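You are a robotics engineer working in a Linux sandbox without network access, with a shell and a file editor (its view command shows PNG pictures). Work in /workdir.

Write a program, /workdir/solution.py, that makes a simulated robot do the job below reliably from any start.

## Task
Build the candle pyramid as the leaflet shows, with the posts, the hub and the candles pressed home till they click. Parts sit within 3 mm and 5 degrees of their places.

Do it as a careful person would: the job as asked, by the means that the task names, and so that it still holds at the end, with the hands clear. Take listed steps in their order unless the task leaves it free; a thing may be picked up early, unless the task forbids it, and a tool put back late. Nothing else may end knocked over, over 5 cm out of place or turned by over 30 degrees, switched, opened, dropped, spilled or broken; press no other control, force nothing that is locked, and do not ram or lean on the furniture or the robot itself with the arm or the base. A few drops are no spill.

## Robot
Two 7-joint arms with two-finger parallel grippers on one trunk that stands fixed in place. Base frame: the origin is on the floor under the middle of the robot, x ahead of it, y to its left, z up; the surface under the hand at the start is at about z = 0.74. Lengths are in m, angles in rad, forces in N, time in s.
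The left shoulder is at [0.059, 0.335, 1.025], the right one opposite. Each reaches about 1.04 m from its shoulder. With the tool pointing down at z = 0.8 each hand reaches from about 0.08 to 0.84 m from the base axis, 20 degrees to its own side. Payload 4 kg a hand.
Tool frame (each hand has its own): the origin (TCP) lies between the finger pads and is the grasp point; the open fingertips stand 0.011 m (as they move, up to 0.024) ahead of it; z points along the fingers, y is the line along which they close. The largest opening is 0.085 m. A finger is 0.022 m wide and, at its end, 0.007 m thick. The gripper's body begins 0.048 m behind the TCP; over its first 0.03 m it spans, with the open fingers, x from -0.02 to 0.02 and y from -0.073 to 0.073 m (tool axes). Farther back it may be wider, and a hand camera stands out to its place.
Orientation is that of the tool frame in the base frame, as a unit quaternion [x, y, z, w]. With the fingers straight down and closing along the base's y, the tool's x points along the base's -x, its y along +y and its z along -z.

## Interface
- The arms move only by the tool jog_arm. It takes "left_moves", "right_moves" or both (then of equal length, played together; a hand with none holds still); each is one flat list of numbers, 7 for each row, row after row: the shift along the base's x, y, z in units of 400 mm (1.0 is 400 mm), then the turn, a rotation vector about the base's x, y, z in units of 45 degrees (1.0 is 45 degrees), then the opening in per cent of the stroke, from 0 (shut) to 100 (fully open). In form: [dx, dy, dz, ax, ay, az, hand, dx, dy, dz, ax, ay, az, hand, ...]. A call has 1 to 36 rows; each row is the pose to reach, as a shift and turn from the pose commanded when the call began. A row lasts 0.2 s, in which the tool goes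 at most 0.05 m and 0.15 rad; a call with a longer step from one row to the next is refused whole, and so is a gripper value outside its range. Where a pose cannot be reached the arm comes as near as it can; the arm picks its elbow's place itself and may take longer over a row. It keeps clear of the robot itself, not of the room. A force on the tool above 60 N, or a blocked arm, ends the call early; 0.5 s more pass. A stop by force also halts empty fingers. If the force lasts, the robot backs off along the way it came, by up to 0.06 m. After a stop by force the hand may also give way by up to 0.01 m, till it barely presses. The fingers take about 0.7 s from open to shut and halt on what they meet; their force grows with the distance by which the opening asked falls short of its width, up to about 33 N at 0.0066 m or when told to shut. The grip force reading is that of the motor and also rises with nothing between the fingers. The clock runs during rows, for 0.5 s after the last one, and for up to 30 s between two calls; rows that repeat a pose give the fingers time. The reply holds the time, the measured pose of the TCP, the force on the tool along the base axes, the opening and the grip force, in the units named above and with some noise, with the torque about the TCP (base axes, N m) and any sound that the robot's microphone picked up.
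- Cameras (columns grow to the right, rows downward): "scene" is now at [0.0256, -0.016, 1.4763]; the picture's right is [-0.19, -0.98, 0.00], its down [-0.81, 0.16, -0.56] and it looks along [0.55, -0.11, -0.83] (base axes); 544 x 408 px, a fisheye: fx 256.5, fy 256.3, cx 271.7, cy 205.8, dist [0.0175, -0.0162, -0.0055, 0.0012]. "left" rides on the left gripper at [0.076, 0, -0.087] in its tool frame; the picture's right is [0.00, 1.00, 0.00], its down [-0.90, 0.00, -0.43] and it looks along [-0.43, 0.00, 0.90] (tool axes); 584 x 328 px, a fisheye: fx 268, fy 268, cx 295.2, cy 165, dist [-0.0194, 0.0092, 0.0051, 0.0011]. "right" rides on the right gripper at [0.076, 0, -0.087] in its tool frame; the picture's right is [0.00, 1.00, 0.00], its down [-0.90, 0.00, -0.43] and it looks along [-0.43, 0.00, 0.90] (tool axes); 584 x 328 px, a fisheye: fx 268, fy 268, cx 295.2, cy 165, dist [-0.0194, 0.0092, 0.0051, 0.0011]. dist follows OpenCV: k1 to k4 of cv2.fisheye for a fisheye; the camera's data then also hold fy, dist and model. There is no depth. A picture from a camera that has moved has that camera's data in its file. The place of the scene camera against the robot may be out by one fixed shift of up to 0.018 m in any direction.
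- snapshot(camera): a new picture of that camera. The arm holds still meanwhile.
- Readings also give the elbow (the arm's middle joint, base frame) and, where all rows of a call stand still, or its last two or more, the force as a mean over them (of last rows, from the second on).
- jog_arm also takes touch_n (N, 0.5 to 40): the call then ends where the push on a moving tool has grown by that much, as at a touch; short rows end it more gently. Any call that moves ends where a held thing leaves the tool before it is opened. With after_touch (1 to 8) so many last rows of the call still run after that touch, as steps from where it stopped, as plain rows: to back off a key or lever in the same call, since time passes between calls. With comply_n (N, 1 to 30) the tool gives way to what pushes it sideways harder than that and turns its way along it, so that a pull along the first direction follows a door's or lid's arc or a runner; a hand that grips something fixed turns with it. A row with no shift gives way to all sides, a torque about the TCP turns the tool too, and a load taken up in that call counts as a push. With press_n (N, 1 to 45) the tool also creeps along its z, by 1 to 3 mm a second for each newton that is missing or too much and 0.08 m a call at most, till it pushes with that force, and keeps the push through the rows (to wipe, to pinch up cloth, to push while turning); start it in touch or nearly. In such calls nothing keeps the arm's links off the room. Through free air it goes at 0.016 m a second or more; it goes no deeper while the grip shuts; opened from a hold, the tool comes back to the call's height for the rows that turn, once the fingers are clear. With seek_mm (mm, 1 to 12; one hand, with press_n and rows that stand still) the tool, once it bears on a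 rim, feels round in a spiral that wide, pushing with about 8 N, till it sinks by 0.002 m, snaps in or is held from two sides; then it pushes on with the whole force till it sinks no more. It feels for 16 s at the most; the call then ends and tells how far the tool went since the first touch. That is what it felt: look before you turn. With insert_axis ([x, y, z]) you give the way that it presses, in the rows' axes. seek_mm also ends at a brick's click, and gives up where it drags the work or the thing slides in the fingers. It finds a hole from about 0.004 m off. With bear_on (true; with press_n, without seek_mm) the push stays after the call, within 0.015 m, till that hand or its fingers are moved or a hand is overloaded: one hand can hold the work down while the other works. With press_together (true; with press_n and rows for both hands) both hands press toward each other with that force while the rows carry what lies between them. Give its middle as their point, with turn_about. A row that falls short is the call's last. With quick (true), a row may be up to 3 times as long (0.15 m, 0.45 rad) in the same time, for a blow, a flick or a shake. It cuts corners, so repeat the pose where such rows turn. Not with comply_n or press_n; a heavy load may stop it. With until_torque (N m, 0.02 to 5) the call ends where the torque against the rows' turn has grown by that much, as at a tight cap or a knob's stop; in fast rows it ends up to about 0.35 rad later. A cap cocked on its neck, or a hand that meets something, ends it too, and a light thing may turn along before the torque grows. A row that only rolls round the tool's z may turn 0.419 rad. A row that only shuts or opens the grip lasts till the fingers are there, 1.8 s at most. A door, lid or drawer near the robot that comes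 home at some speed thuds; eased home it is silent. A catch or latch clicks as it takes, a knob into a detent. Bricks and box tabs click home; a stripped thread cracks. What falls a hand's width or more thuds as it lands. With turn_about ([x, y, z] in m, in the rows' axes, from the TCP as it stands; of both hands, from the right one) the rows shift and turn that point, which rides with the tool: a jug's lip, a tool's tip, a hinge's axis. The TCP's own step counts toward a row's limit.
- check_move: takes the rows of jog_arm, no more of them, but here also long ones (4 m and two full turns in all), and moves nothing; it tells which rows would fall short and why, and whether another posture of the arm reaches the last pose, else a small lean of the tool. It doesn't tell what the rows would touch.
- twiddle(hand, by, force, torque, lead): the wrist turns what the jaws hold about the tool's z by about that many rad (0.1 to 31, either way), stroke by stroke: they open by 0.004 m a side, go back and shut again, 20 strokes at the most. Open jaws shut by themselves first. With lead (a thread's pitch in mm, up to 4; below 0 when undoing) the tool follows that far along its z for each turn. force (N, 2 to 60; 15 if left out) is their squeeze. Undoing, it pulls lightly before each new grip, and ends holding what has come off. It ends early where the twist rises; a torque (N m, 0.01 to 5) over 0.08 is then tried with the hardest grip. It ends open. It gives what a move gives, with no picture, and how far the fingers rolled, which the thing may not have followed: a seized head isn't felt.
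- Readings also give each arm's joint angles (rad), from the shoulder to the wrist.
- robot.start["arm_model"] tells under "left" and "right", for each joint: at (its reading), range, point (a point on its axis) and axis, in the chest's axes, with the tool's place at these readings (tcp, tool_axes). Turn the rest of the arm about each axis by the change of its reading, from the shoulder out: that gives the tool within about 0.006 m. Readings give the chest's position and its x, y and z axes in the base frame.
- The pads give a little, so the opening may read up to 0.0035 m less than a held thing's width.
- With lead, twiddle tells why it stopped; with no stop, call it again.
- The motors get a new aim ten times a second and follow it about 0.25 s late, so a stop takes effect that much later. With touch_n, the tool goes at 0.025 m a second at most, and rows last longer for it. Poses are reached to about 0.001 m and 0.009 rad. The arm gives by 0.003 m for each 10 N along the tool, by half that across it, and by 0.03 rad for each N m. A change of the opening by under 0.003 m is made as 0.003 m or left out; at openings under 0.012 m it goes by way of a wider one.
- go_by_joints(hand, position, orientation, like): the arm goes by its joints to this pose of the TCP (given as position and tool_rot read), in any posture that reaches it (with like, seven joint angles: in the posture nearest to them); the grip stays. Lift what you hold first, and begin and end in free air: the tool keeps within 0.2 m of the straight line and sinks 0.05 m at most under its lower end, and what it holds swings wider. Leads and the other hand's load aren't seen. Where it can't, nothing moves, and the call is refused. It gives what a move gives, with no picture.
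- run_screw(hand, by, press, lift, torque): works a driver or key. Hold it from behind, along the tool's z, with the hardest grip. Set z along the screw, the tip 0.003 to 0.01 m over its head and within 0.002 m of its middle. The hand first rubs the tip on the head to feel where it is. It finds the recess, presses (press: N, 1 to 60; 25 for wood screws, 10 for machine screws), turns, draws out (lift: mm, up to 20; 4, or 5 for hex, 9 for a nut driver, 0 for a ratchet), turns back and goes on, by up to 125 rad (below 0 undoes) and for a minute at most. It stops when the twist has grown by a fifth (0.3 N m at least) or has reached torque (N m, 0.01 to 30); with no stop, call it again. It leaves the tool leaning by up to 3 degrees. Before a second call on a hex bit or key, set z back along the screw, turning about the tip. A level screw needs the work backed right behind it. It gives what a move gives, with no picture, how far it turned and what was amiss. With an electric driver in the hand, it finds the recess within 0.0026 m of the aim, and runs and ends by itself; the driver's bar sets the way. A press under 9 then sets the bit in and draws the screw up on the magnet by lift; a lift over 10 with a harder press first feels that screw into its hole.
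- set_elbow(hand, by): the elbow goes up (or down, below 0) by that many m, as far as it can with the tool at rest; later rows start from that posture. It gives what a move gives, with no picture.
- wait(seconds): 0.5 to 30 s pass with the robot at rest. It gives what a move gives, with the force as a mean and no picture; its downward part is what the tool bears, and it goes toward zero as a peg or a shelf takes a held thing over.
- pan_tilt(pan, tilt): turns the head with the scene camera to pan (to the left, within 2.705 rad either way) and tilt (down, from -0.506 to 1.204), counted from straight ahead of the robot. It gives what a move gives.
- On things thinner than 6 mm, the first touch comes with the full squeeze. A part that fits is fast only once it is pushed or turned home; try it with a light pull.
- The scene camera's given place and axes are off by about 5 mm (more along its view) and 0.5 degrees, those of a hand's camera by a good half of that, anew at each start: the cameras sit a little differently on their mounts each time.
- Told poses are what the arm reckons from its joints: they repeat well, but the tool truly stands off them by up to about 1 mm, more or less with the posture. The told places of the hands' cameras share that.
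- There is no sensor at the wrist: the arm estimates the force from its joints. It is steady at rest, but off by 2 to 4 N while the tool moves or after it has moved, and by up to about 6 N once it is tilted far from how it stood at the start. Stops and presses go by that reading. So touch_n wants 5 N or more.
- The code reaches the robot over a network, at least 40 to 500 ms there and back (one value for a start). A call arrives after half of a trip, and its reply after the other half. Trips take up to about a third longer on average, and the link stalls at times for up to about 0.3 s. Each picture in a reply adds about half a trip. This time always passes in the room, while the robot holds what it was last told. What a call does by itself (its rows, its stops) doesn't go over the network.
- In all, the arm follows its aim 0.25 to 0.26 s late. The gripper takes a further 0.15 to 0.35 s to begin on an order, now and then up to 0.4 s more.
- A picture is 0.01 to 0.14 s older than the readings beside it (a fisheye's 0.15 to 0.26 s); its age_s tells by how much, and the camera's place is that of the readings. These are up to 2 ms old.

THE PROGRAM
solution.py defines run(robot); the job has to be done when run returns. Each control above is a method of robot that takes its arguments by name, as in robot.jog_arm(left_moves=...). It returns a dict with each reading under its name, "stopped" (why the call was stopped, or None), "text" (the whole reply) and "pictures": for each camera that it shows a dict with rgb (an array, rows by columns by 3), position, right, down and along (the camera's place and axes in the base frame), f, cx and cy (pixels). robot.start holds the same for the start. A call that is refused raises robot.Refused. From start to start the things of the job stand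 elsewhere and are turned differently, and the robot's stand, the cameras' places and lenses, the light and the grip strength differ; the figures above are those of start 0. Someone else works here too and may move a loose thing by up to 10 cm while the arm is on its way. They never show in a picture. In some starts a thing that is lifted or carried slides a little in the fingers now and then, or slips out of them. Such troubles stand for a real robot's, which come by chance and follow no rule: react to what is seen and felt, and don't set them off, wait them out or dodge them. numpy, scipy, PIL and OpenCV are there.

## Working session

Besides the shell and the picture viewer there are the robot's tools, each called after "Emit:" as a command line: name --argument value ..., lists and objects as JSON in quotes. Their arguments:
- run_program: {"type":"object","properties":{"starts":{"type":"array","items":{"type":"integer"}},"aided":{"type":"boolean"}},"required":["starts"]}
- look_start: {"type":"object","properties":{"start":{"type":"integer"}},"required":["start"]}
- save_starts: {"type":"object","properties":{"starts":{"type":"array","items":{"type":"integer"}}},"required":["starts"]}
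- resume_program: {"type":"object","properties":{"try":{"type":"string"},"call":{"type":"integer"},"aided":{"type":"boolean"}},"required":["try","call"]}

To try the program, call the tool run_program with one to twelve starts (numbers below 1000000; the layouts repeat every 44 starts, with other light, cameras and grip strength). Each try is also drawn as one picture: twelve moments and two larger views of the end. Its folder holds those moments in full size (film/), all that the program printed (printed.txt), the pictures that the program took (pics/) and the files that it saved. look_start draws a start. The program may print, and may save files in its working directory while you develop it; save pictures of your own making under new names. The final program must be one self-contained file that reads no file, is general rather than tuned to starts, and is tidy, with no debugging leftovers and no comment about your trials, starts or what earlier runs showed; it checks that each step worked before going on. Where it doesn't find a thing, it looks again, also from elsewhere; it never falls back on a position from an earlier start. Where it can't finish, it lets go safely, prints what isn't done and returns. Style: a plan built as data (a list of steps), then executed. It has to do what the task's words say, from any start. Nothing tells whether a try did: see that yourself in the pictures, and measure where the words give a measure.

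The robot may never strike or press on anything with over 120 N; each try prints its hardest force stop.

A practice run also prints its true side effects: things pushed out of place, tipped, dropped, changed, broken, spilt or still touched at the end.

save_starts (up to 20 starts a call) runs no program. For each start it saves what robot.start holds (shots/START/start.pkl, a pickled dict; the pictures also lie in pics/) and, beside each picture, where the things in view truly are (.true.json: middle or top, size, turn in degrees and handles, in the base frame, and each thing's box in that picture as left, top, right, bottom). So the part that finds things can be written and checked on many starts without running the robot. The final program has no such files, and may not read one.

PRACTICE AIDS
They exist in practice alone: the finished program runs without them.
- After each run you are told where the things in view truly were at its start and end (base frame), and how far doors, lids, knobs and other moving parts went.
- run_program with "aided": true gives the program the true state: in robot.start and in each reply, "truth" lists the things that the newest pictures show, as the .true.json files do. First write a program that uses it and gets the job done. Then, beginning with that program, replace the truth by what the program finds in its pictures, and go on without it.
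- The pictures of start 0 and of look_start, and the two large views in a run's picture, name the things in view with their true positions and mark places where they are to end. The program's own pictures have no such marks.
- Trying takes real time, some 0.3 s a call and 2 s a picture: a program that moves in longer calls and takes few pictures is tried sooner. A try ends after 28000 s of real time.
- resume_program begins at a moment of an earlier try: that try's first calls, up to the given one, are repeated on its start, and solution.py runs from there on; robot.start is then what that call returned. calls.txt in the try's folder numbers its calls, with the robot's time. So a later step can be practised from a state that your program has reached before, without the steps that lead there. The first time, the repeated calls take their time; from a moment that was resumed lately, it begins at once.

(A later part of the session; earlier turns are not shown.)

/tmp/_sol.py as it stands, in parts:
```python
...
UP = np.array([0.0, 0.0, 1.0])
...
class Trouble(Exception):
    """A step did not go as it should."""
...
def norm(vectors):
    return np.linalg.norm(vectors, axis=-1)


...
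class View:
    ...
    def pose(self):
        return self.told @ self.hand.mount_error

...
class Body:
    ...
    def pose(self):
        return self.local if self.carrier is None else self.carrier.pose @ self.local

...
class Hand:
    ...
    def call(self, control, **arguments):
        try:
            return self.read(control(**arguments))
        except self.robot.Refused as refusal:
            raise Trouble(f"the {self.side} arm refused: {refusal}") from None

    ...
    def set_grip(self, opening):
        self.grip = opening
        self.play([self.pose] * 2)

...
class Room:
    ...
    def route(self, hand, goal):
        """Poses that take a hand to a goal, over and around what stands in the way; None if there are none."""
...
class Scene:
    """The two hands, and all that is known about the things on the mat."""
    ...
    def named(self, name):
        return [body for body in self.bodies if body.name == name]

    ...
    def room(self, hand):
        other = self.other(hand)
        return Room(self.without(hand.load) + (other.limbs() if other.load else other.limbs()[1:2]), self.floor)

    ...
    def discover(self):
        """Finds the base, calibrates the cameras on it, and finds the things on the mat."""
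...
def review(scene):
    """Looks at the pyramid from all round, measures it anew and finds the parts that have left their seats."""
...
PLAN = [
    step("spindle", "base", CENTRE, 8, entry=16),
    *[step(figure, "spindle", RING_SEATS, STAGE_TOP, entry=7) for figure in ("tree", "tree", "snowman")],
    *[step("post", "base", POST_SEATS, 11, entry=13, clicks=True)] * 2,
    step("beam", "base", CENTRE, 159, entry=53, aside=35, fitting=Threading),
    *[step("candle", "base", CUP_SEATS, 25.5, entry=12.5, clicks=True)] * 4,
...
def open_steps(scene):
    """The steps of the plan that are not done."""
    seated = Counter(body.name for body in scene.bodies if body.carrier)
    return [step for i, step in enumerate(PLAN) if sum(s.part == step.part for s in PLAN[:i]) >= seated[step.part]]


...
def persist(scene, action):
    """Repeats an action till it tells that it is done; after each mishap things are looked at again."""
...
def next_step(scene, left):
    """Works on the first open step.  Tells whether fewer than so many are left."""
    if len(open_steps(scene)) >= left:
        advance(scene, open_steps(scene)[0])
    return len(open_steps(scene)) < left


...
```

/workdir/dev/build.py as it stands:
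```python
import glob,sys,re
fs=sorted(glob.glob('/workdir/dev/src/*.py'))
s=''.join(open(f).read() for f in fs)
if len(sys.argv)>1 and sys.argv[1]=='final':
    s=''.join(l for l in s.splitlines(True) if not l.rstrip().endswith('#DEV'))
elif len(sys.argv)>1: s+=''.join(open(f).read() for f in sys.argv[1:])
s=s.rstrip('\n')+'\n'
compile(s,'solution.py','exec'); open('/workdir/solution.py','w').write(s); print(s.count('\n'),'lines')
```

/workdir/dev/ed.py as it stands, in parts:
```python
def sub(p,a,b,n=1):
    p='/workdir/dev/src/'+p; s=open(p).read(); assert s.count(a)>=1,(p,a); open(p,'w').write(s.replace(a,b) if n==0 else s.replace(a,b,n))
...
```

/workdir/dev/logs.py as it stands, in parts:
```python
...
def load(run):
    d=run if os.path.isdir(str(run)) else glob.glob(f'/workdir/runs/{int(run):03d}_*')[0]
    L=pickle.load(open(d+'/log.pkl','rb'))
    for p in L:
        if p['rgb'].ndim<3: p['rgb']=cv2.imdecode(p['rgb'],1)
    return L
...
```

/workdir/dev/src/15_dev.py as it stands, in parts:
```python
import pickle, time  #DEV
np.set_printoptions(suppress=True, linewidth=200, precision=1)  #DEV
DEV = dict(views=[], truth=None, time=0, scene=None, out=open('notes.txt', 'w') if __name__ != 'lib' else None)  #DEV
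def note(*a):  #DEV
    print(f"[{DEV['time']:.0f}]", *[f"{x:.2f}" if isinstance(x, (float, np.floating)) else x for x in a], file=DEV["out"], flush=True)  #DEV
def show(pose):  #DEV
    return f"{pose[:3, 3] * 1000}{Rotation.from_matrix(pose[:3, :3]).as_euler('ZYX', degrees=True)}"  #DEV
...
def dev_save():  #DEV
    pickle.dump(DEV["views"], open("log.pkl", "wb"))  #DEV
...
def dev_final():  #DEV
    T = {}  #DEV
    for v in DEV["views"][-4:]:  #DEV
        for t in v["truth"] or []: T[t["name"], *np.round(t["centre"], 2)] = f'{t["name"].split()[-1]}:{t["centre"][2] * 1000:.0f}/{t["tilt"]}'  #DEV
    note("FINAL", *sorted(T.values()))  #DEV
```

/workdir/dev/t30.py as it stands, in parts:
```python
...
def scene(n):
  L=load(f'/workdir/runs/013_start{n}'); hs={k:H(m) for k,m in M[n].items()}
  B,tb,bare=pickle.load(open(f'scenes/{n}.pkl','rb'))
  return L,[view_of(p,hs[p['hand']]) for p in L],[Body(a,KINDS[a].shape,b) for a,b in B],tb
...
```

```bash
cd /workdir/runs/018_start11; cat printed.txt | head; grep -E "TOUCH|TROUBLE|DOUBT|SECOND|UNSEATED|SITS|TURN|DETOUR|RIDERS|examine|locate|press |FINAL|left the tool" notes.txt | cut -c1-200
```

```text
[238] examine vane ('[-0.4 -0.1 -0.7][ 0.4 -1.4  0.1]', 167, 0.83, 0.61)
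[238] DETOUR 13.54 right 11.80 [ 635.6 -109.   753.2][-50.4   0.1 167.3] [439.  104.4 752.8][ 60.   0. 167.]
[310] examine vane ('[-0.6  0.8  0.6][-0.1 -0.   0.1]', 167, 0.77, 0.6)
[338] examine spindle ('[-0.3 -0.1 -0.8][0.1 0.  6.5]', 0, 0.61, 0.35)
[380] TOUCH spindle (0, 0) [ 1.2 -0.4 13.2][-0.3 -0.4  0.1]
[394] TOUCH spindle (0, 0) [-0.  -0.7 12.7][-0.4  0.2 -0.2]
[398] DOUBT spindle [ 0.  0. -0.][ 0. -0.  0.] sup 0.59 0.37 454
[415] SECOND spindle [ 0.2  0.  -0.2][ 0.1 -0.3  0. ] sup 0.59 0.37 454
[438] TOUCH spindle (0, 0) [0.8 0.4 0.2][ 0.2  0.1 -0.4]
[477] examine tree ('[ 0.5 -0.4 -0.3][-0.2 -0.1  0.2]', 0, 0.7, 0.46)
[524] TOUCH tree (0, 0) [-0.9 -0.7 -0.4][-0.2  0.4  0.2]
[563] examine tree ('[-0.1 -0.4 -1.1][ 0.1  0.1 -0.3]', 0, 0.68, 0.43)
[600] TOUCH tree (0, 0) [0.3 1.2 0.2][-0.4  0.   0.2]
[661] examine snowman ('[-0.1 -0.7 -0.5][-0.   0.  -0.1]', 0, 0.81, 0.58)
[702] TOUCH snowman (0, 0) [ 2.4 -1.  -3. ][-0.2 -0.5 -0.1]
[756] examine post ('[-0.8  0.8 -0.3][0.1 0.3 0. ]', 0, 0.76, 0.42)
[798] TOUCH post (0, 0) [ 0.8 -0.6 13.5][-0.1  0.   0.2]
[812] TOUCH post (0, 0) [-0.1  0.4  2.4][ 0.4 -0.1  0.3]
[814] press 12 2.14 0
[816] press 17 2.04 0
[818] press 22 0.95 1
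[864] examine post ('[-0.6 -0.2 -0.5][-0.2  0.1  0. ]', 0, 0.77, 0.46)
[917] TOUCH post (0, 0) [-0.8  1.   2. ][ 0.5  0.2 -0.5]
[919] press 12 1.57 0
[921] press 17 1.77 0
[922] press 22 0.48 1
[972] examine beam ('[0.2 0.1 0.6][ 0.2 -0.1  0.1]', 0, 0.91, 0.77)
[1012] TOUCH beam (0, 0) [-0.2  0.   0.3][-0.1 -0.1  0.1]
[1048] examine candle ('[0.3 0.3 2.1][ 0.5 -0.4 -0.6]', 0, 0.89, 0.74)
[1089] TOUCH candle (0, 0) [ 1.1 -0.5  9.5][-0.1 -0.4  0.1]
[1103] TOUCH candle (0, 0) [-1.   0.1  2.9][ 0.5  0.4 -0.3]
[1105] press 12 2.60 0
[1107] press 17 1.51 1
[1146] examine candle ('[-0.6  0.2  1.8][0.5 0.3 0.8]', 1, 0.85, 0.77)
[1187] TOUCH candle (0, 0) [-0.2 -0.4  8.6][-0.3 -0.3 -0.2]
[1200] TOUCH candle (0, 0) [ 0.1 -0.2  9.2][-0.5  0.1 -0.1]
[1204] DOUBT candle [ 0.   0.  -0.1][-0.   0.1 -0. ] sup 0.84 0.62 65
[1220] SECOND candle [ 0.2  0.1 -0.9][-0.2  1.3  0. ] sup 0.80 0.59 66
[1236] DOUBT candle [-0.2 -0.   0.2][ 0.1 -0.2 -0. ] sup 0.75 0.50 67
[1253] SECOND candle [-0.2 -0.   0.3][ 0.1 -0.2 -0. ] sup 0.75 0.51 67
[1272] TOUCH candle (0, 0) [ 0.1 -0.   7.8][-0.2 -0.3  0.2]
[1286] TOUCH candle (1.8, 0) [-0.6  0.3  0.9][ 0.3 -0.4 -0.1]
[1288] press 12 0.61 0
[1290] press 17 -0.48 1
[1325] examine candle ('[-0.2 -0.6  3. ][-0.6  0.   0.2]', 0, 0.86, 0.77)
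[1360] TOUCH candle (0, 0) [ 1.2 -0.3  3.1][-0.  -0.1 -0. ]
[1362] press 12 2.82 0
[1364] press 17 1.64 1
[1423] examine candle ('[-0.1 -0.6  3.1][ 0.3  0.2 -0. ]', 0, 0.91, 0.86)
[1492] TOUCH candle (0, 0) [ 0.  -0.9  1.8][-0.   0.  -0.1]
[1494] press 12 1.50 0
[1496] press 17 0.62 1
[1543] examine hub ('[-0.1  0.1 -0.1][0.1 0.  0.1]', 0, 0.85, 0.76)
[1584] TOUCH hub (0, 0) [-0.1 -0.6  0.3][-0.   0.  -0.1]
[1586] press 12 -0.26 0
[1588] press 17 -1.02 1
[1628] examine vane ('[-0.2 -0.7 -0.1][-1.5  0.3  0.7]', 1, 0.81, 0.48)
[1675] TOUCH vane (0, 0) [ 0.6  0.8 -0.5][-0.1 -0.2  0.1]
[1708] examine vane ('[-0.  -0.3  0.3][-0.9 -0.3  0.4]', 32, 0.86, 0.73)
[1760] TOUCH vane (0, 0) [ 0.4  0.4 -0.7][0.1 0.2 0.2]
[1795] examine vane ('[-0.4 -0.2 -0.1][ 0.9 -0.6  0.1]', 31, 0.83, 0.7)
[1846] TOUCH vane (0, 0) [ 0.   1.  -1.2][ 0.2 -0.5 -0. ]
[1882] examine vane ('[-0.1 -0.1  0.9][ 0.1 -0.8 -0.2]', 32, 0.79, 0.61)
[1932] TOUCH vane (0, 0) [ 0.6 -0.2  1.2][-0.   0.1 -0.4]
[1955] DETOUR 6.51 right 16.70 [ 784.2 -234.3  752.5][-63.7  10.4 -30.8] [405.1 -41.2 753. ][ 30.   11.  -29.5]
[1979] examine vane ('[ 0.  -0.1  0.3][ 0.7 -0.5 -0.3]', 32, 0.81, 0.62)
[1979] DETOUR 6.38 right 16.70 [ 784.2 -234.5  752.9][-63.9  10.8 -30. ] [405.1 -41.2 753. ][ 30.   11.  -29.5]
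[2048] examine vane ('[-8.7 16.6 -5.2][-0.8  0.3 -9.4]', 31, 0.83, 0.68)
[2086] examine vane ('[-0.   0.7 -0.3][-0.3 -0.3  0.1]', 32, 0.84, 0.65)
[2110]    mv l 24 [429.6  55.4 845.8] err [-162.   -22.  -185.3][-27.3 -20.6 -67.3] w 0.00 F [-0.4 -0.2 -1. ] q [ 0.1  0.7 -0.2  1.9 -0.8  0.8  0.1]  stopped in row 4 (left hand): the held thing left 
[2116] TROUBLE the left hand did not get there (stopped in row 4 (left hand): the held thing left the tool; the commanded pose is now the measured one)
[2177] examine vane ('[-18.5 -15.1   0.5][ -0.4  -0.1 -36.1]', 32, 0.82, 0.62)
[2225] TOUCH vane (0, 0) [-0.2 -0.7  1. ][-0.2  0.1 -0.1]
[2245] DETOUR 7.76 right 6.80 [438.5 105.2 753.2][ 59.7  -0.  167.3] [474.6   2.  753.6][-150.   -7.  -88.]
[2280] examine vane ('[ 0.4 -0.5 -0.1][-0.  -0.1  0. ]', 167, 0.82, 0.63)
[2280] DETOUR 7.76 right 6.80 [438.9 104.7 753.2][ 59.7  -0.  167.2] [474.6   2.  753.6][-150.   -7.  -88.]
[2351] examine vane ('[-1.1  0.3 -6.8][-9.2 -7.   3.1]', 76, 0.82, 0.65)
[2351] DETOUR 8.37 right 11.80 [473.1   2.  746.1][-148.3   -5.8  -76.2] [475.    1.4 757.7][-150.     9.5  -34. ]
[2414] examine vane ('[-2.8  3.  -4.4][-2.1 -2.4  2.4]', 32, 0.83, 0.67)
[2414] TURN 1.87 vane 90.00
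[2500] TOUCH vane (0, 0) [ 0.2  0.  -0.3][ 0.3 -0.3  0.2]
[2566] FINAL base:759/0 beam:905/0 candle:803/0 hub:956/0 post:834/0 post:834/0 snowman:806/0 spindle:849/0 tree:804/0 tree:804/0 vane:956/3 vane:956/3 vane:956/3 vane:957/3 vane:957/3 vane:957/3
```

View /workdir/runs/018_start11/film.png

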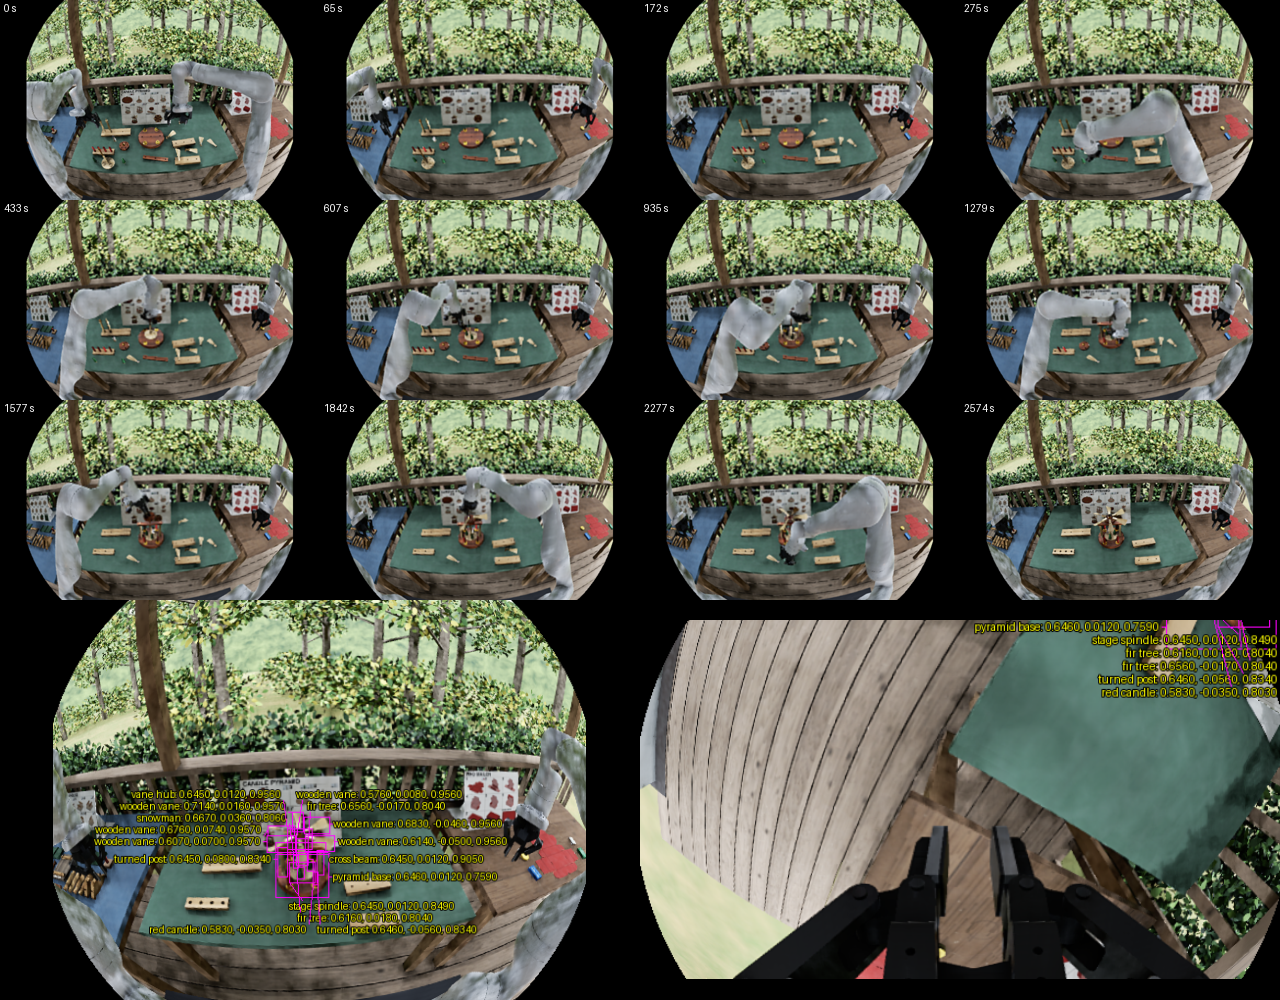

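```bash
cd /workdir/runs/018_start11; ls | head -20; ls pics | wc -l; ls -l --time-style=full-iso pics | awk '{print $7,$9}' | sed -n '2p;10p;50p;100p;200p;300p;400p;500p'; ls -l --time-style=full-iso . ; head -5 calls.txt | cut -c1-300; tail -3 calls.txt | cut -c1-300; uptime; free -m
```

```text
calls.txt
film
film.png
log.pkl
notes.txt
pics
printed.txt
solution.py
480
00:00:00.000000000 000_left.json
00:00:00.000000000 010_left.json
00:00:00.000000000 072_left.json
00:00:00.000000000 180_left.json
00:00:00.000000000 404_left.json
00:00:00.000000000 624_left.json
00:00:00.000000000 816_left.json
total 72628
-rw-r--r-- 1 agent agent    19214 1970-01-01 00:00:00.000000000 +0000 calls.txt
drwxr-xr-x 2 agent agent     4096 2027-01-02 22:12:17.796620482 +0000 film
-rw-r--r-- 1 agent agent  2011047 1970-01-01 00:00:00.000000000 +0000 film.png
-rw-r--r-- 1 agent agent 72068321 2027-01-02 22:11:21.344618418 +0000 log.pkl
-rw-r--r-- 1 agent agent   133374 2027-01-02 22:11:25.120618556 +0000 notes.txt
drwxr-xr-x 2 agent agent    20480 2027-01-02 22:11:19.360151737 +0000 pics
-rw-r--r-- 1 agent agent        0 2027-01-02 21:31:15.010420588 +0000 printed.txt
-rw-r--r-- 1 agent agent   104199 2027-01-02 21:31:14.699667536 +0000 solution.py
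1 1.5 s jog_arm
2 18.7 s go_by_joints
3 20.3 s jog_arm
4 23.1 s go_by_joints
5 26.4 s jog_arm
924 2566.2 s jog_arm
925 2566.6 s snapshot
926 2573.8 s jog_arm
 22:13:44 up 11:38,  0 users,  load average: 0.01, 0.09, 0.18
               total        used        free      shared  buff/cache   available
Mem:            3984         223        3846          13          77        3761
Swap:              0           0           0
```

```bash
cd /workdir/dev && cat src/30_view.py src/40_fit.py
```

```text
# ---------------------------------------------------------------- pictures

class View:
    """One picture of a fisheye camera, with the hand that took it and what that carried in front of it."""

    def __init__(self, picture, hand, carried):
        axes = np.column_stack([picture["right"], picture["down"], picture["along"]])
        self.told = frame(picture["position"], Rotation.from_matrix(axes).as_rotvec())
        self.hand, self.carried = hand, carried
        self.focal = np.array([picture["f"], picture["fy"]])
        self.centre = np.array([picture["cx"], picture["cy"]])
        self.dist = np.array(picture["dist"])
        self.rgb = cv2.GaussianBlur(picture["rgb"].astype(np.float32), (0, 0), 0.6)
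        self.size = np.array(self.rgb.shape[1::-1])
        self.colours = colour_chances(self.rgb)

    @property
    def pose(self):
        return self.told @ self.hand.mount_error

    def project(self, points):
        local = carry(inverse(self.pose), points)
        radius = np.hypot(local[..., 0], local[..., 1]) + 1e-12
        angle = np.minimum(np.arctan2(radius, local[..., 2]), 1.4)
        bent = angle * np.polyval([*self.dist[::-1], 1], angle * angle)
        return local[..., :2] * (bent / radius)[..., None] * self.focal + self.centre

    def covers(self, pixels, margin=3):
        inside = ((pixels > margin) & (pixels < self.size - 1 - margin)).all(-1)
        return inside & (norm((pixels - self.centre) / self.focal) < 1.02)

    def silhouette(self, body):
        """The pixels that a body takes up, with a small margin."""
        flat = (np.indices(self.size[::-1] // 2)[::-1].transpose(1, 2, 0) * 2 + 0.5 - self.centre) / self.focal
        angles = np.linspace(0, 1.4, 50)
        angle = np.interp(norm(flat), angles * np.polyval([*self.dist[::-1], 1], angles ** 2), angles)
        camera = inverse(body.pose) @ self.pose
        far = carry(camera, 2 * np.dstack([unit(flat) * np.sin(angle)[..., None], np.cos(angle)]))
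        mask = body.shape.may_hide(far, camera[:3, 3])
        mask[mask] = body.shape.hides(far[mask], camera[:3, 3])
        return cv2.dilate(mask.repeat(2, 0).repeat(2, 1).astype(np.uint8), np.ones((3, 3))) > 0

    @staticmethod
    def sample(image, pixels):
        grid = pixels.astype(np.float32).reshape(-1, pixels.shape[-2], 2)
        values = cv2.remap(image, grid, None, cv2.INTER_LINEAR, borderMode=cv2.BORDER_REPLICATE)
        return values.reshape(pixels.shape[:-1] + image.shape[2:])

    def chance(self, colour, pixels):
        return self.sample(self.colours[colour], pixels) / np.float32(255)


# ---------------------------------------------------------------- fitting outlines to pictures

class Body:
    """A thing with a shape and a pose; it may ride on a hand or on another body."""

    def __init__(self, name, shape, pose, slack=TUMBLED):
        self.name, self.shape, self.slack = name, shape, slack
        self.carrier, self.local = None, pose
        self.support = 0.0      # the share of its outline that the last fit found
        self.contrast = 0.0     # how well that outline parts its colour from other colours
        self.seen = 0           # how many points of its outline were in sight
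        self.lost = False       # it has moved and has to be found again
        self.witnesses = []     # the hands that have measured it from near by, as it lies now
        self.clicked = False

    @property
    def pose(self):
        return self.local if self.carrier is None else self.carrier.pose @ self.local

    @pose.setter
    def pose(self, pose):
        self.local = pose if self.carrier is None else inverse(self.carrier.pose) @ pose

    def ride_on(self, carrier):
        pose, self.carrier = self.pose, carrier
        self.pose = pose

    def rides_on(self, other):
        return self.carrier is other or (isinstance(self.carrier, Body) and self.carrier.rides_on(other))

    @property
    def middle(self):
        return carry(self.pose, self.shape.middle)

    @property
    def merit(self):
        return self.support + self.contrast

    @property
    def evidence(self):
        """Ranks poses of one thing in the same views; an outline that shows more of the thing counts for more."""
        return self.seen * (self.merit - 0.6)

    def points(self):
        return carry(self.pose, self.shape.skin)


def in_sight(points, eye, bodies):
    """Which of the points none of the bodies hides from the eye."""
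    keep = np.ones(len(points), bool)
    for body in bodies:
        back = inverse(body.pose)
        targets, source = carry(back, points[keep]), carry(back, eye)
        if body.shape.may_hide(targets, source).any():
            keep[keep] = ~body.shape.hides(targets, source)
    return keep


def visible_outline(body, view, others):
    """The outline of a body as far as a view shows it."""
    eye = view.pose[:3, 3]
    rows = body.shape.outline(carry(inverse(body.pose), eye))
    rotation = body.pose[:3, :3].T
    points, tangents, outs = carry(body.pose, rows[:, :3]), rows[:, 3:6] @ rotation, rows[:, 6:9] @ rotation
    pixels = view.project(points)
    probes = points + rows[:, 11:14] @ rotation * 0.4 * MM
    keep = view.covers(pixels) & (norm(np.cross(tangents, unit(eye - points))) > 0.3)
    keep[keep] = in_sight(probes[keep], eye, [body, *view.carried] + [b for b in others if b is not body])
    points, pixels = points[keep], pixels[keep]
    along = view.project(points + tangents[keep] * 0.1 * MM) - pixels
    normals = unit(along[:, ::-1] * (1, -1))
    outward = view.project(points + outs[keep] * 0.1 * MM) - pixels
    normals *= np.where((outward * normals).sum(1) < 0, -1, 1)[:, None]
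    return points, pixels, normals, rows[keep, 9].astype(int), rows[keep, 10] > 0


def edge_candidates(view, pixels, normals, colours, boundary, reach):
    """For each outline point the three likeliest edges along its normal: offsets, merits, colour steps."""
    offsets = np.arange(-reach - 2.5, reach + 2.6, 0.5)
    lines = pixels[:, None] + normals[:, None] * offsets[:, None]
    side = normals[:, None, ::-1] * (0.8, -0.8)
    rgb = (view.sample(view.rgb, lines + side) + view.sample(view.rgb, lines - side)) / 2
    step = norm(rgb[:, 6:-2] - rgb[:, 2:-6])
    light = rgb.sum(2)
    own = (1.5 - 1.7 * light / (light.max(1, keepdims=True) + 1)).clip(0, 1)
    for colour in np.unique(colours[colours != HOLE]):
        own[colours == colour] = view.chance(colour, lines[colours == colour])
    inner, outer = own[:, :-8], own[:, 8:]
    match = np.where(boundary[:, None], inner * (1 - 0.7 * outer), 0.3 * inner * outer)
    merit = step / (step + 25) * (0.12 + 0.88 * match)
    left, middle, right = step[:, :-2], step[:, 1:-1], step[:, 2:]
    merit = np.where((middle > left) & (middle >= right) & (middle > 7), merit[:, 1:-1], 0)
    exact = offsets[5:-5] + 0.25 * (left - right) / np.minimum(left - 2 * middle + right, -1e-6)
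    best = np.argsort(-merit, 1)[:, :3]
    return [np.take_along_axis(a, best, 1) for a in (exact, merit, (inner - outer)[:, 1:-1])]


def pixel_rates(view, points, pixels, normals):
    """How far outline points move along their normals in the picture as they move in space."""
    moved = view.project(points[:, None] + np.eye(3) * 0.1 * MM) - pixels[:, None]
    return (moved * normals[:, None]).sum(2) / (0.1 * MM)


def motion_rates(rates, points, about):
    """The same for a shift and a turn in the frame about."""
    axes = about[:3, :3]
    return np.hstack([rates @ axes, np.cross(points - about[:3, 3], rates) @ axes])


def fit(freedoms, views, others=(), reaches=(8, 4, 2), mount=None):
    """Moves bodies till their outlines lie on the pictures' edges.

    freedoms maps each body to (a frame, six standard deviations of its shift
    and turn in that frame).  With mount (six deviations) the camera's place
    on the hand is fitted as well.
    """
    bodies = list(freedoms)
    scene = bodies + [b for b in others if b not in freedoms]
    starts = [b.pose for b in bodies]
    hand = views[0].hand
    mount_start = hand.mount_error
    scale = np.concatenate([freedoms[b][1] for b in bodies] + ([] if mount is None else [mount]))
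    state = np.zeros(len(scale))
    for reach in reaches:
        blocks = []
        for i, body in enumerate(bodies):
            for view in views:
                points, pixels, normals, colours, boundary = visible_outline(body, view, scene)
                if len(points) < 3:
                    continue
                rates = pixel_rates(view, points, pixels, normals)
                rows = np.zeros((len(points), len(scale)))
                rows[:, 6 * i:6 * i + 6] = motion_rates(rates, points, freedoms[body][0])
                if mount is not None:
                    rows[:, -6:] = -motion_rates(rates, points, view.pose)
                found = edge_candidates(view, pixels, normals, colours, boundary, reach)
                blocks.append((rows * scale, *found, boundary, np.full(len(points), i)))
        if not blocks:
            for body in bodies:
                body.support = body.contrast = body.seen = 0
            return
        rows, offsets, merits, steps, boundary, owner = (np.concatenate(c) for c in zip(*blocks))
        change = np.zeros(len(scale))
        for width in np.geomspace(max(reach / 2, 0.7), max(reach / 6, 0.5), 6):
            misses = offsets - (rows @ change)[:, None]
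            likely = merits * np.exp(-0.5 * (misses / width) ** 2)
            total = likely.sum(1) + 1e-9
            weights = total / (total + 0.15) / max(width, 1.0) ** 2
            normal = rows.T @ (rows * weights[:, None]) + np.eye(len(scale))
            pull = rows.T @ (weights * (likely * misses).sum(1) / total) - state - change
            change += np.linalg.solve(normal, pull)
        state += change
        for i, body in enumerate(bodies):
            about, move = freedoms[body][0], (state * scale)[6 * i:6 * i + 6]
            body.pose = about @ frame(move[:3], move[3:]) @ inverse(about) @ starts[i]
        if mount is not None:
            hand.mount_error = mount_start @ frame((state * scale)[-6:-3], (state * scale)[-3:])
    near = np.exp(-0.5 * ((offsets - (rows @ change)[:, None]) / 0.8) ** 2) * (merits > 0)
    for i, body in enumerate(bodies):
        mine = (owner == i) & boundary
        body.seen = int(mine.sum())
        body.support = near.max(1)[mine].sum() / max(body.seen, 1)
        body.contrast = (near * steps.clip(0)).max(1)[mine].sum() / max(body.seen, 1)


def freedom(about, shift, rise, tilt, turn):
    """How far a thing is free to move across and along a frame's z (mm), and to tilt and turn (degrees)."""
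    return about, np.array([shift * MM, shift * MM, rise * MM, tilt * DEG, tilt * DEG, turn * DEG])
```

```bash
cd /workdir/dev && cat > x_drop.py <<'EOF'
# experiment: drops each kind once, early in its first carry
DROPS = {"spindle": 0.07, "tree": 0.06, "snowman": 0.09, "post": 0.08, "beam": 0.07, "candle": 0.08, "hub": 0.07}
SKIP = ["vane"]
_travel = Scene.travel
def travel(self, hand, pose):
    if hand.load is not None and hand.load.name in DROPS:
        far = DROPS.pop(hand.load.name)
        way = self.room(hand).route(hand, pose)
        if way:
            some, p, total = [], hand.pose[:3, 3], 0
            for w in way:
                some.append(w); total += norm(w[:3, 3] - p); p = w[:3, 3]
                if total > far: break
            grip = hand.grip
            rows = hand.rows(some)
            hand.grip = hand.opening + 0.012
            rows += hand.rows([some[-1]] * 5)
            hand.call(hand.robot.jog_arm, **{f"{hand.side}_moves": rows})
            hand.set_grip(0)
            note("DROPPED", hand.load.name, show(hand.load.pose))
            raise Trouble("dropped")
    _travel(self, hand, pose)
Scene.travel = travel
def build(scene):
    scene.discover()
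    PLAN[:] = [s for s in PLAN if s.part not in SKIP]
    while left := len(open_steps(scene)):
        try:
            persist(scene, lambda: next_step(scene, left))
        except Trouble as t:
            s = open_steps(scene)[0]
            note("GIVEN UP", s.part, t)
            gone = {s.part} | {"spindle": {"tree", "snowman", "beam", "hub"}, "post": {"beam", "hub"}, "beam": {"hub"}}.get(s.part, set())
            PLAN[:] = [x for x in PLAN if x.part not in gone]
            for b in scene.bodies: b.lost = False
        dev_save()
        if sum(c.carrier is not None for c in scene.named("candle")) >= 1: PLAN[:] = [x for i, x in enumerate(PLAN) if x.part != "candle" or PLAN[i - 1].part != "candle"]
    review(scene); dev_final()
EOF
python3 - <<'EOF'
from ed import *
sub('src/15_dev.py','''print(f"[{DEV['time']:.0f}]", ''','''print(f"[{DEV['time']:.0f}|{time.time() - T0:.0f}|{time.process_time():.0f}]", ''',1)
sub('src/15_dev.py','''import pickle, time  #DEV
''','''import pickle, time  #DEV
T0 = time.time()  #DEV
''',1)
EOF
cat ed.py | head -20; grep -n "T0" src/15_dev.py
```

```text
def sub(p,a,b,n=1):
    p='/workdir/dev/src/'+p; s=open(p).read(); assert s.count(a)>=1,(p,a); open(p,'w').write(s.replace(a,b) if n==0 else s.replace(a,b,n))
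def cut(p,a,b,new):
    p='/workdir/dev/src/'+p; s=open(p).read(); i=s.index(a); j=s.index(b,i) if b else len(s); open(p,'w').write(s[:i]+new+s[j:])Traceback (most recent call last):
  File "<stdin>", line 2, in <module>
  File "/workdir/dev/ed.py", line 2, in sub
    p='/workdir/dev/src/'+p; s=open(p).read(); assert s.count(a)>=1,(p,a); open(p,'w').write(s.replace(a,b) if n==0 else s.replace(a,b,n))
                               ~~~~^^^
FileNotFoundError: [Errno 2] No such file or directory: '/workdir/dev/src/src/15_dev.py'
```

```bash
cd /workdir/dev && python3 - <<'EOF'
from ed import *
sub('15_dev.py','''print(f"[{DEV['time']:.0f}]", ''','''print(f"[{DEV['time']:.0f}|{time.time() - T0:.0f}|{time.process_time():.0f}]", ''',1)
sub('15_dev.py','''import pickle, time  #DEV
''','''import pickle, time  #DEV
T0 = time.time()  #DEV
''',1)
EOF
cp -r src src_018; python3 build.py x_drop.py; grep -n "left the tool" -B6 ../runs/018_start11/notes.txt | cut -c1-260
```

```text
2222 lines
933-[2100] TRUTH vane [0.5 0.4 0.2] yaw 20.00 20 tilt 32 31.75
934-[2102]    mv l 3 [419.8  21.4 806. ] err [-0.1  0.4  0.4][-0.  -0.2 -0.2] w 25.90 F [0.7 0.9 0.1] q [ 0.1  0.8 -0.2  1.9 -0.9  0.7  0.1]  
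935-[2104]    mv l 11 [413.3  -2.9 773.7] err [ 0.2 -0.5 -0.1][-0.1 -0.2  0.2] w 25.90 F [ 0.6  0.6 -0.2] q [ 0.2  0.9 -0.3  1.9 -1.   0.6  0.2] {'touch_n': 9} 
936-[2106]    mv l 2 [413.3  -2.9 773.6] err [ 0.   0.  -0.1][0.1 0.3 0.1] w 11.90 F [ 0.5  1.1 -0.9] q [ 0.2  0.9 -0.3  1.9 -1.   0.6  0.2]  
937-[2106] closed vane 11.90 of 11.80
938-[2108]    mv l 6 [412.9  -2.7 805.5] err [-0.4  0.2 -0.1][-0.  0.  0.] w 11.90 F [ 0.3  2.1 -2. ] q [ 0.2  0.8 -0.2  1.9 -0.9  0.6  0.1]  
939:[2110]    mv l 24 [429.6  55.4 845.8] err [-162.   -22.  -185.3][-27.3 -20.6 -67.3] w 0.00 F [-0.4 -0.2 -1. ] q [ 0.1  0.7 -0.2  1.9 -0.8  0.8  0.1]  stopped in row 4 (left hand): the held thing left the tool; the commanded p
940-[2111]    mv l 2 [429.6  55.4 845.7] err [ 0.   0.  -0.1][ 0.1  0.1 -0. ] w 0.00 F [ 1.  -0.1 -1.5] q [ 0.1  0.7 -0.2  1.9 -0.8  0.8  0.1]  
941-[2113]    mv l 2 [429.6  55.4 845.7] err [0. 0. 0.][0. 0. 0.] w 0.00 F [ 1.   0.  -1.5] q [ 0.1  0.7 -0.2  1.9 -0.8  0.8  0.1]  
942-[2114]    mv l 2 [429.6  55.4 845.7] err [0. 0. 0.][0. 0. 0.] w 25.90 F [ 1.   0.  -1.6] q [ 0.1  0.7 -0.2  1.9 -0.8  0.8  0.1]  
943-[2116]    mv l 5 [436.7  79.2 878. ] err [0.4 0.4 0.6][0. 0. 0.] w 25.90 F [-0.5  0.  -2.3] q [ 0.1  0.6 -0.2  1.9 -0.8  0.9  0. ]  
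944:[2116] TROUBLE the left hand did not get there (stopped in row 4 (left hand): the held thing left the tool; the commanded pose is now the measured one)
```

Emit:
run_program --starts '[1]' --aided true

```text
start 1: the program ran to its end; ended at 2587 s after 880 calls; force stops 0; side effects: none; picture: runs/019_start1/film.png
truly, at the start (base frame, m): pyramid base middle [0.565, 0.023, 0.759], turned 85.0 degrees; stage spindle middle [0.752, 0.274, 0.841], turned 83.0 degrees; snowman middle [0.403, 0.352, 0.771], turned -52.0 degrees; fir tree middle [0.65, 0.493, 0.77], turned -100.0 degrees; fir tree middle [0.424, 0.175, 0.77], turned -20.0 degrees; cross beam middle [0.373, 0.021, 0.746], turned -78.0 degrees; wooden vane middle [0.424, -0.121, 0.764], turned 0.0 degrees; wooden vane middle [0.414, -0.252, 0.76], turned 43.0 degrees; wooden vane middle [0.473, -0.347, 0.747], turned -172.0 degrees; wooden vane middle [0.628, -0.127, 0.747], turned -17.0 degrees; wooden vane middle [0.571, -0.19, 0.764], turned 0.0 degrees; wooden vane middle [0.662, -0.237, 0.747], turned 67.0 degrees; turned post middle [0.578, 0.378, 0.827], turned -83.0 degrees; turned post middle [0.585, 0.324, 0.827], turned -83.0 degrees; vane hub middle [0.459, 0.251, 0.758], turned -97.0 degrees; red candle middle [0.494, 0.502, 0.781], turned -91.0 degrees
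truly, at the end (base frame, m): pyramid base middle [0.566, 0.024, 0.759], turned 85.0 degrees; stage spindle middle [0.561, 0.022, 0.849], turned 103.0 degrees; snowman middle [0.506, 0.342, 0.75], turned -82.0 degrees; fir tree middle [0.554, -0.007, 0.803], turned 32.0 degrees; fir tree middle [0.543, 0.045, 0.803], turned 165.0 degrees; cross beam middle [0.373, 0.021, 0.746], turned -78.0 degrees; wooden vane middle [0.424, -0.121, 0.764], turned 0.0 degrees; wooden vane middle [0.414, -0.252, 0.76], turned 43.0 degrees; wooden vane middle [0.473, -0.347, 0.747], turned -172.0 degrees; wooden vane middle [0.628, -0.127, 0.747], turned -17.0 degrees; wooden vane middle [0.571, -0.19, 0.764], turned 0.0 degrees; wooden vane middle [0.662, -0.237, 0.747], turned 67.0 degrees; turned post middle [0.571, 0.091, 0.834], turned -147.0 degrees; turned post middle [0.468, 0.122, 0.75], turned -84.0 degrees; vane hub middle [0.459, 0.251, 0.758], turned -97.0 degrees; red candle middle [0.494, 0.502, 0.781], turned -91.0 degrees
```

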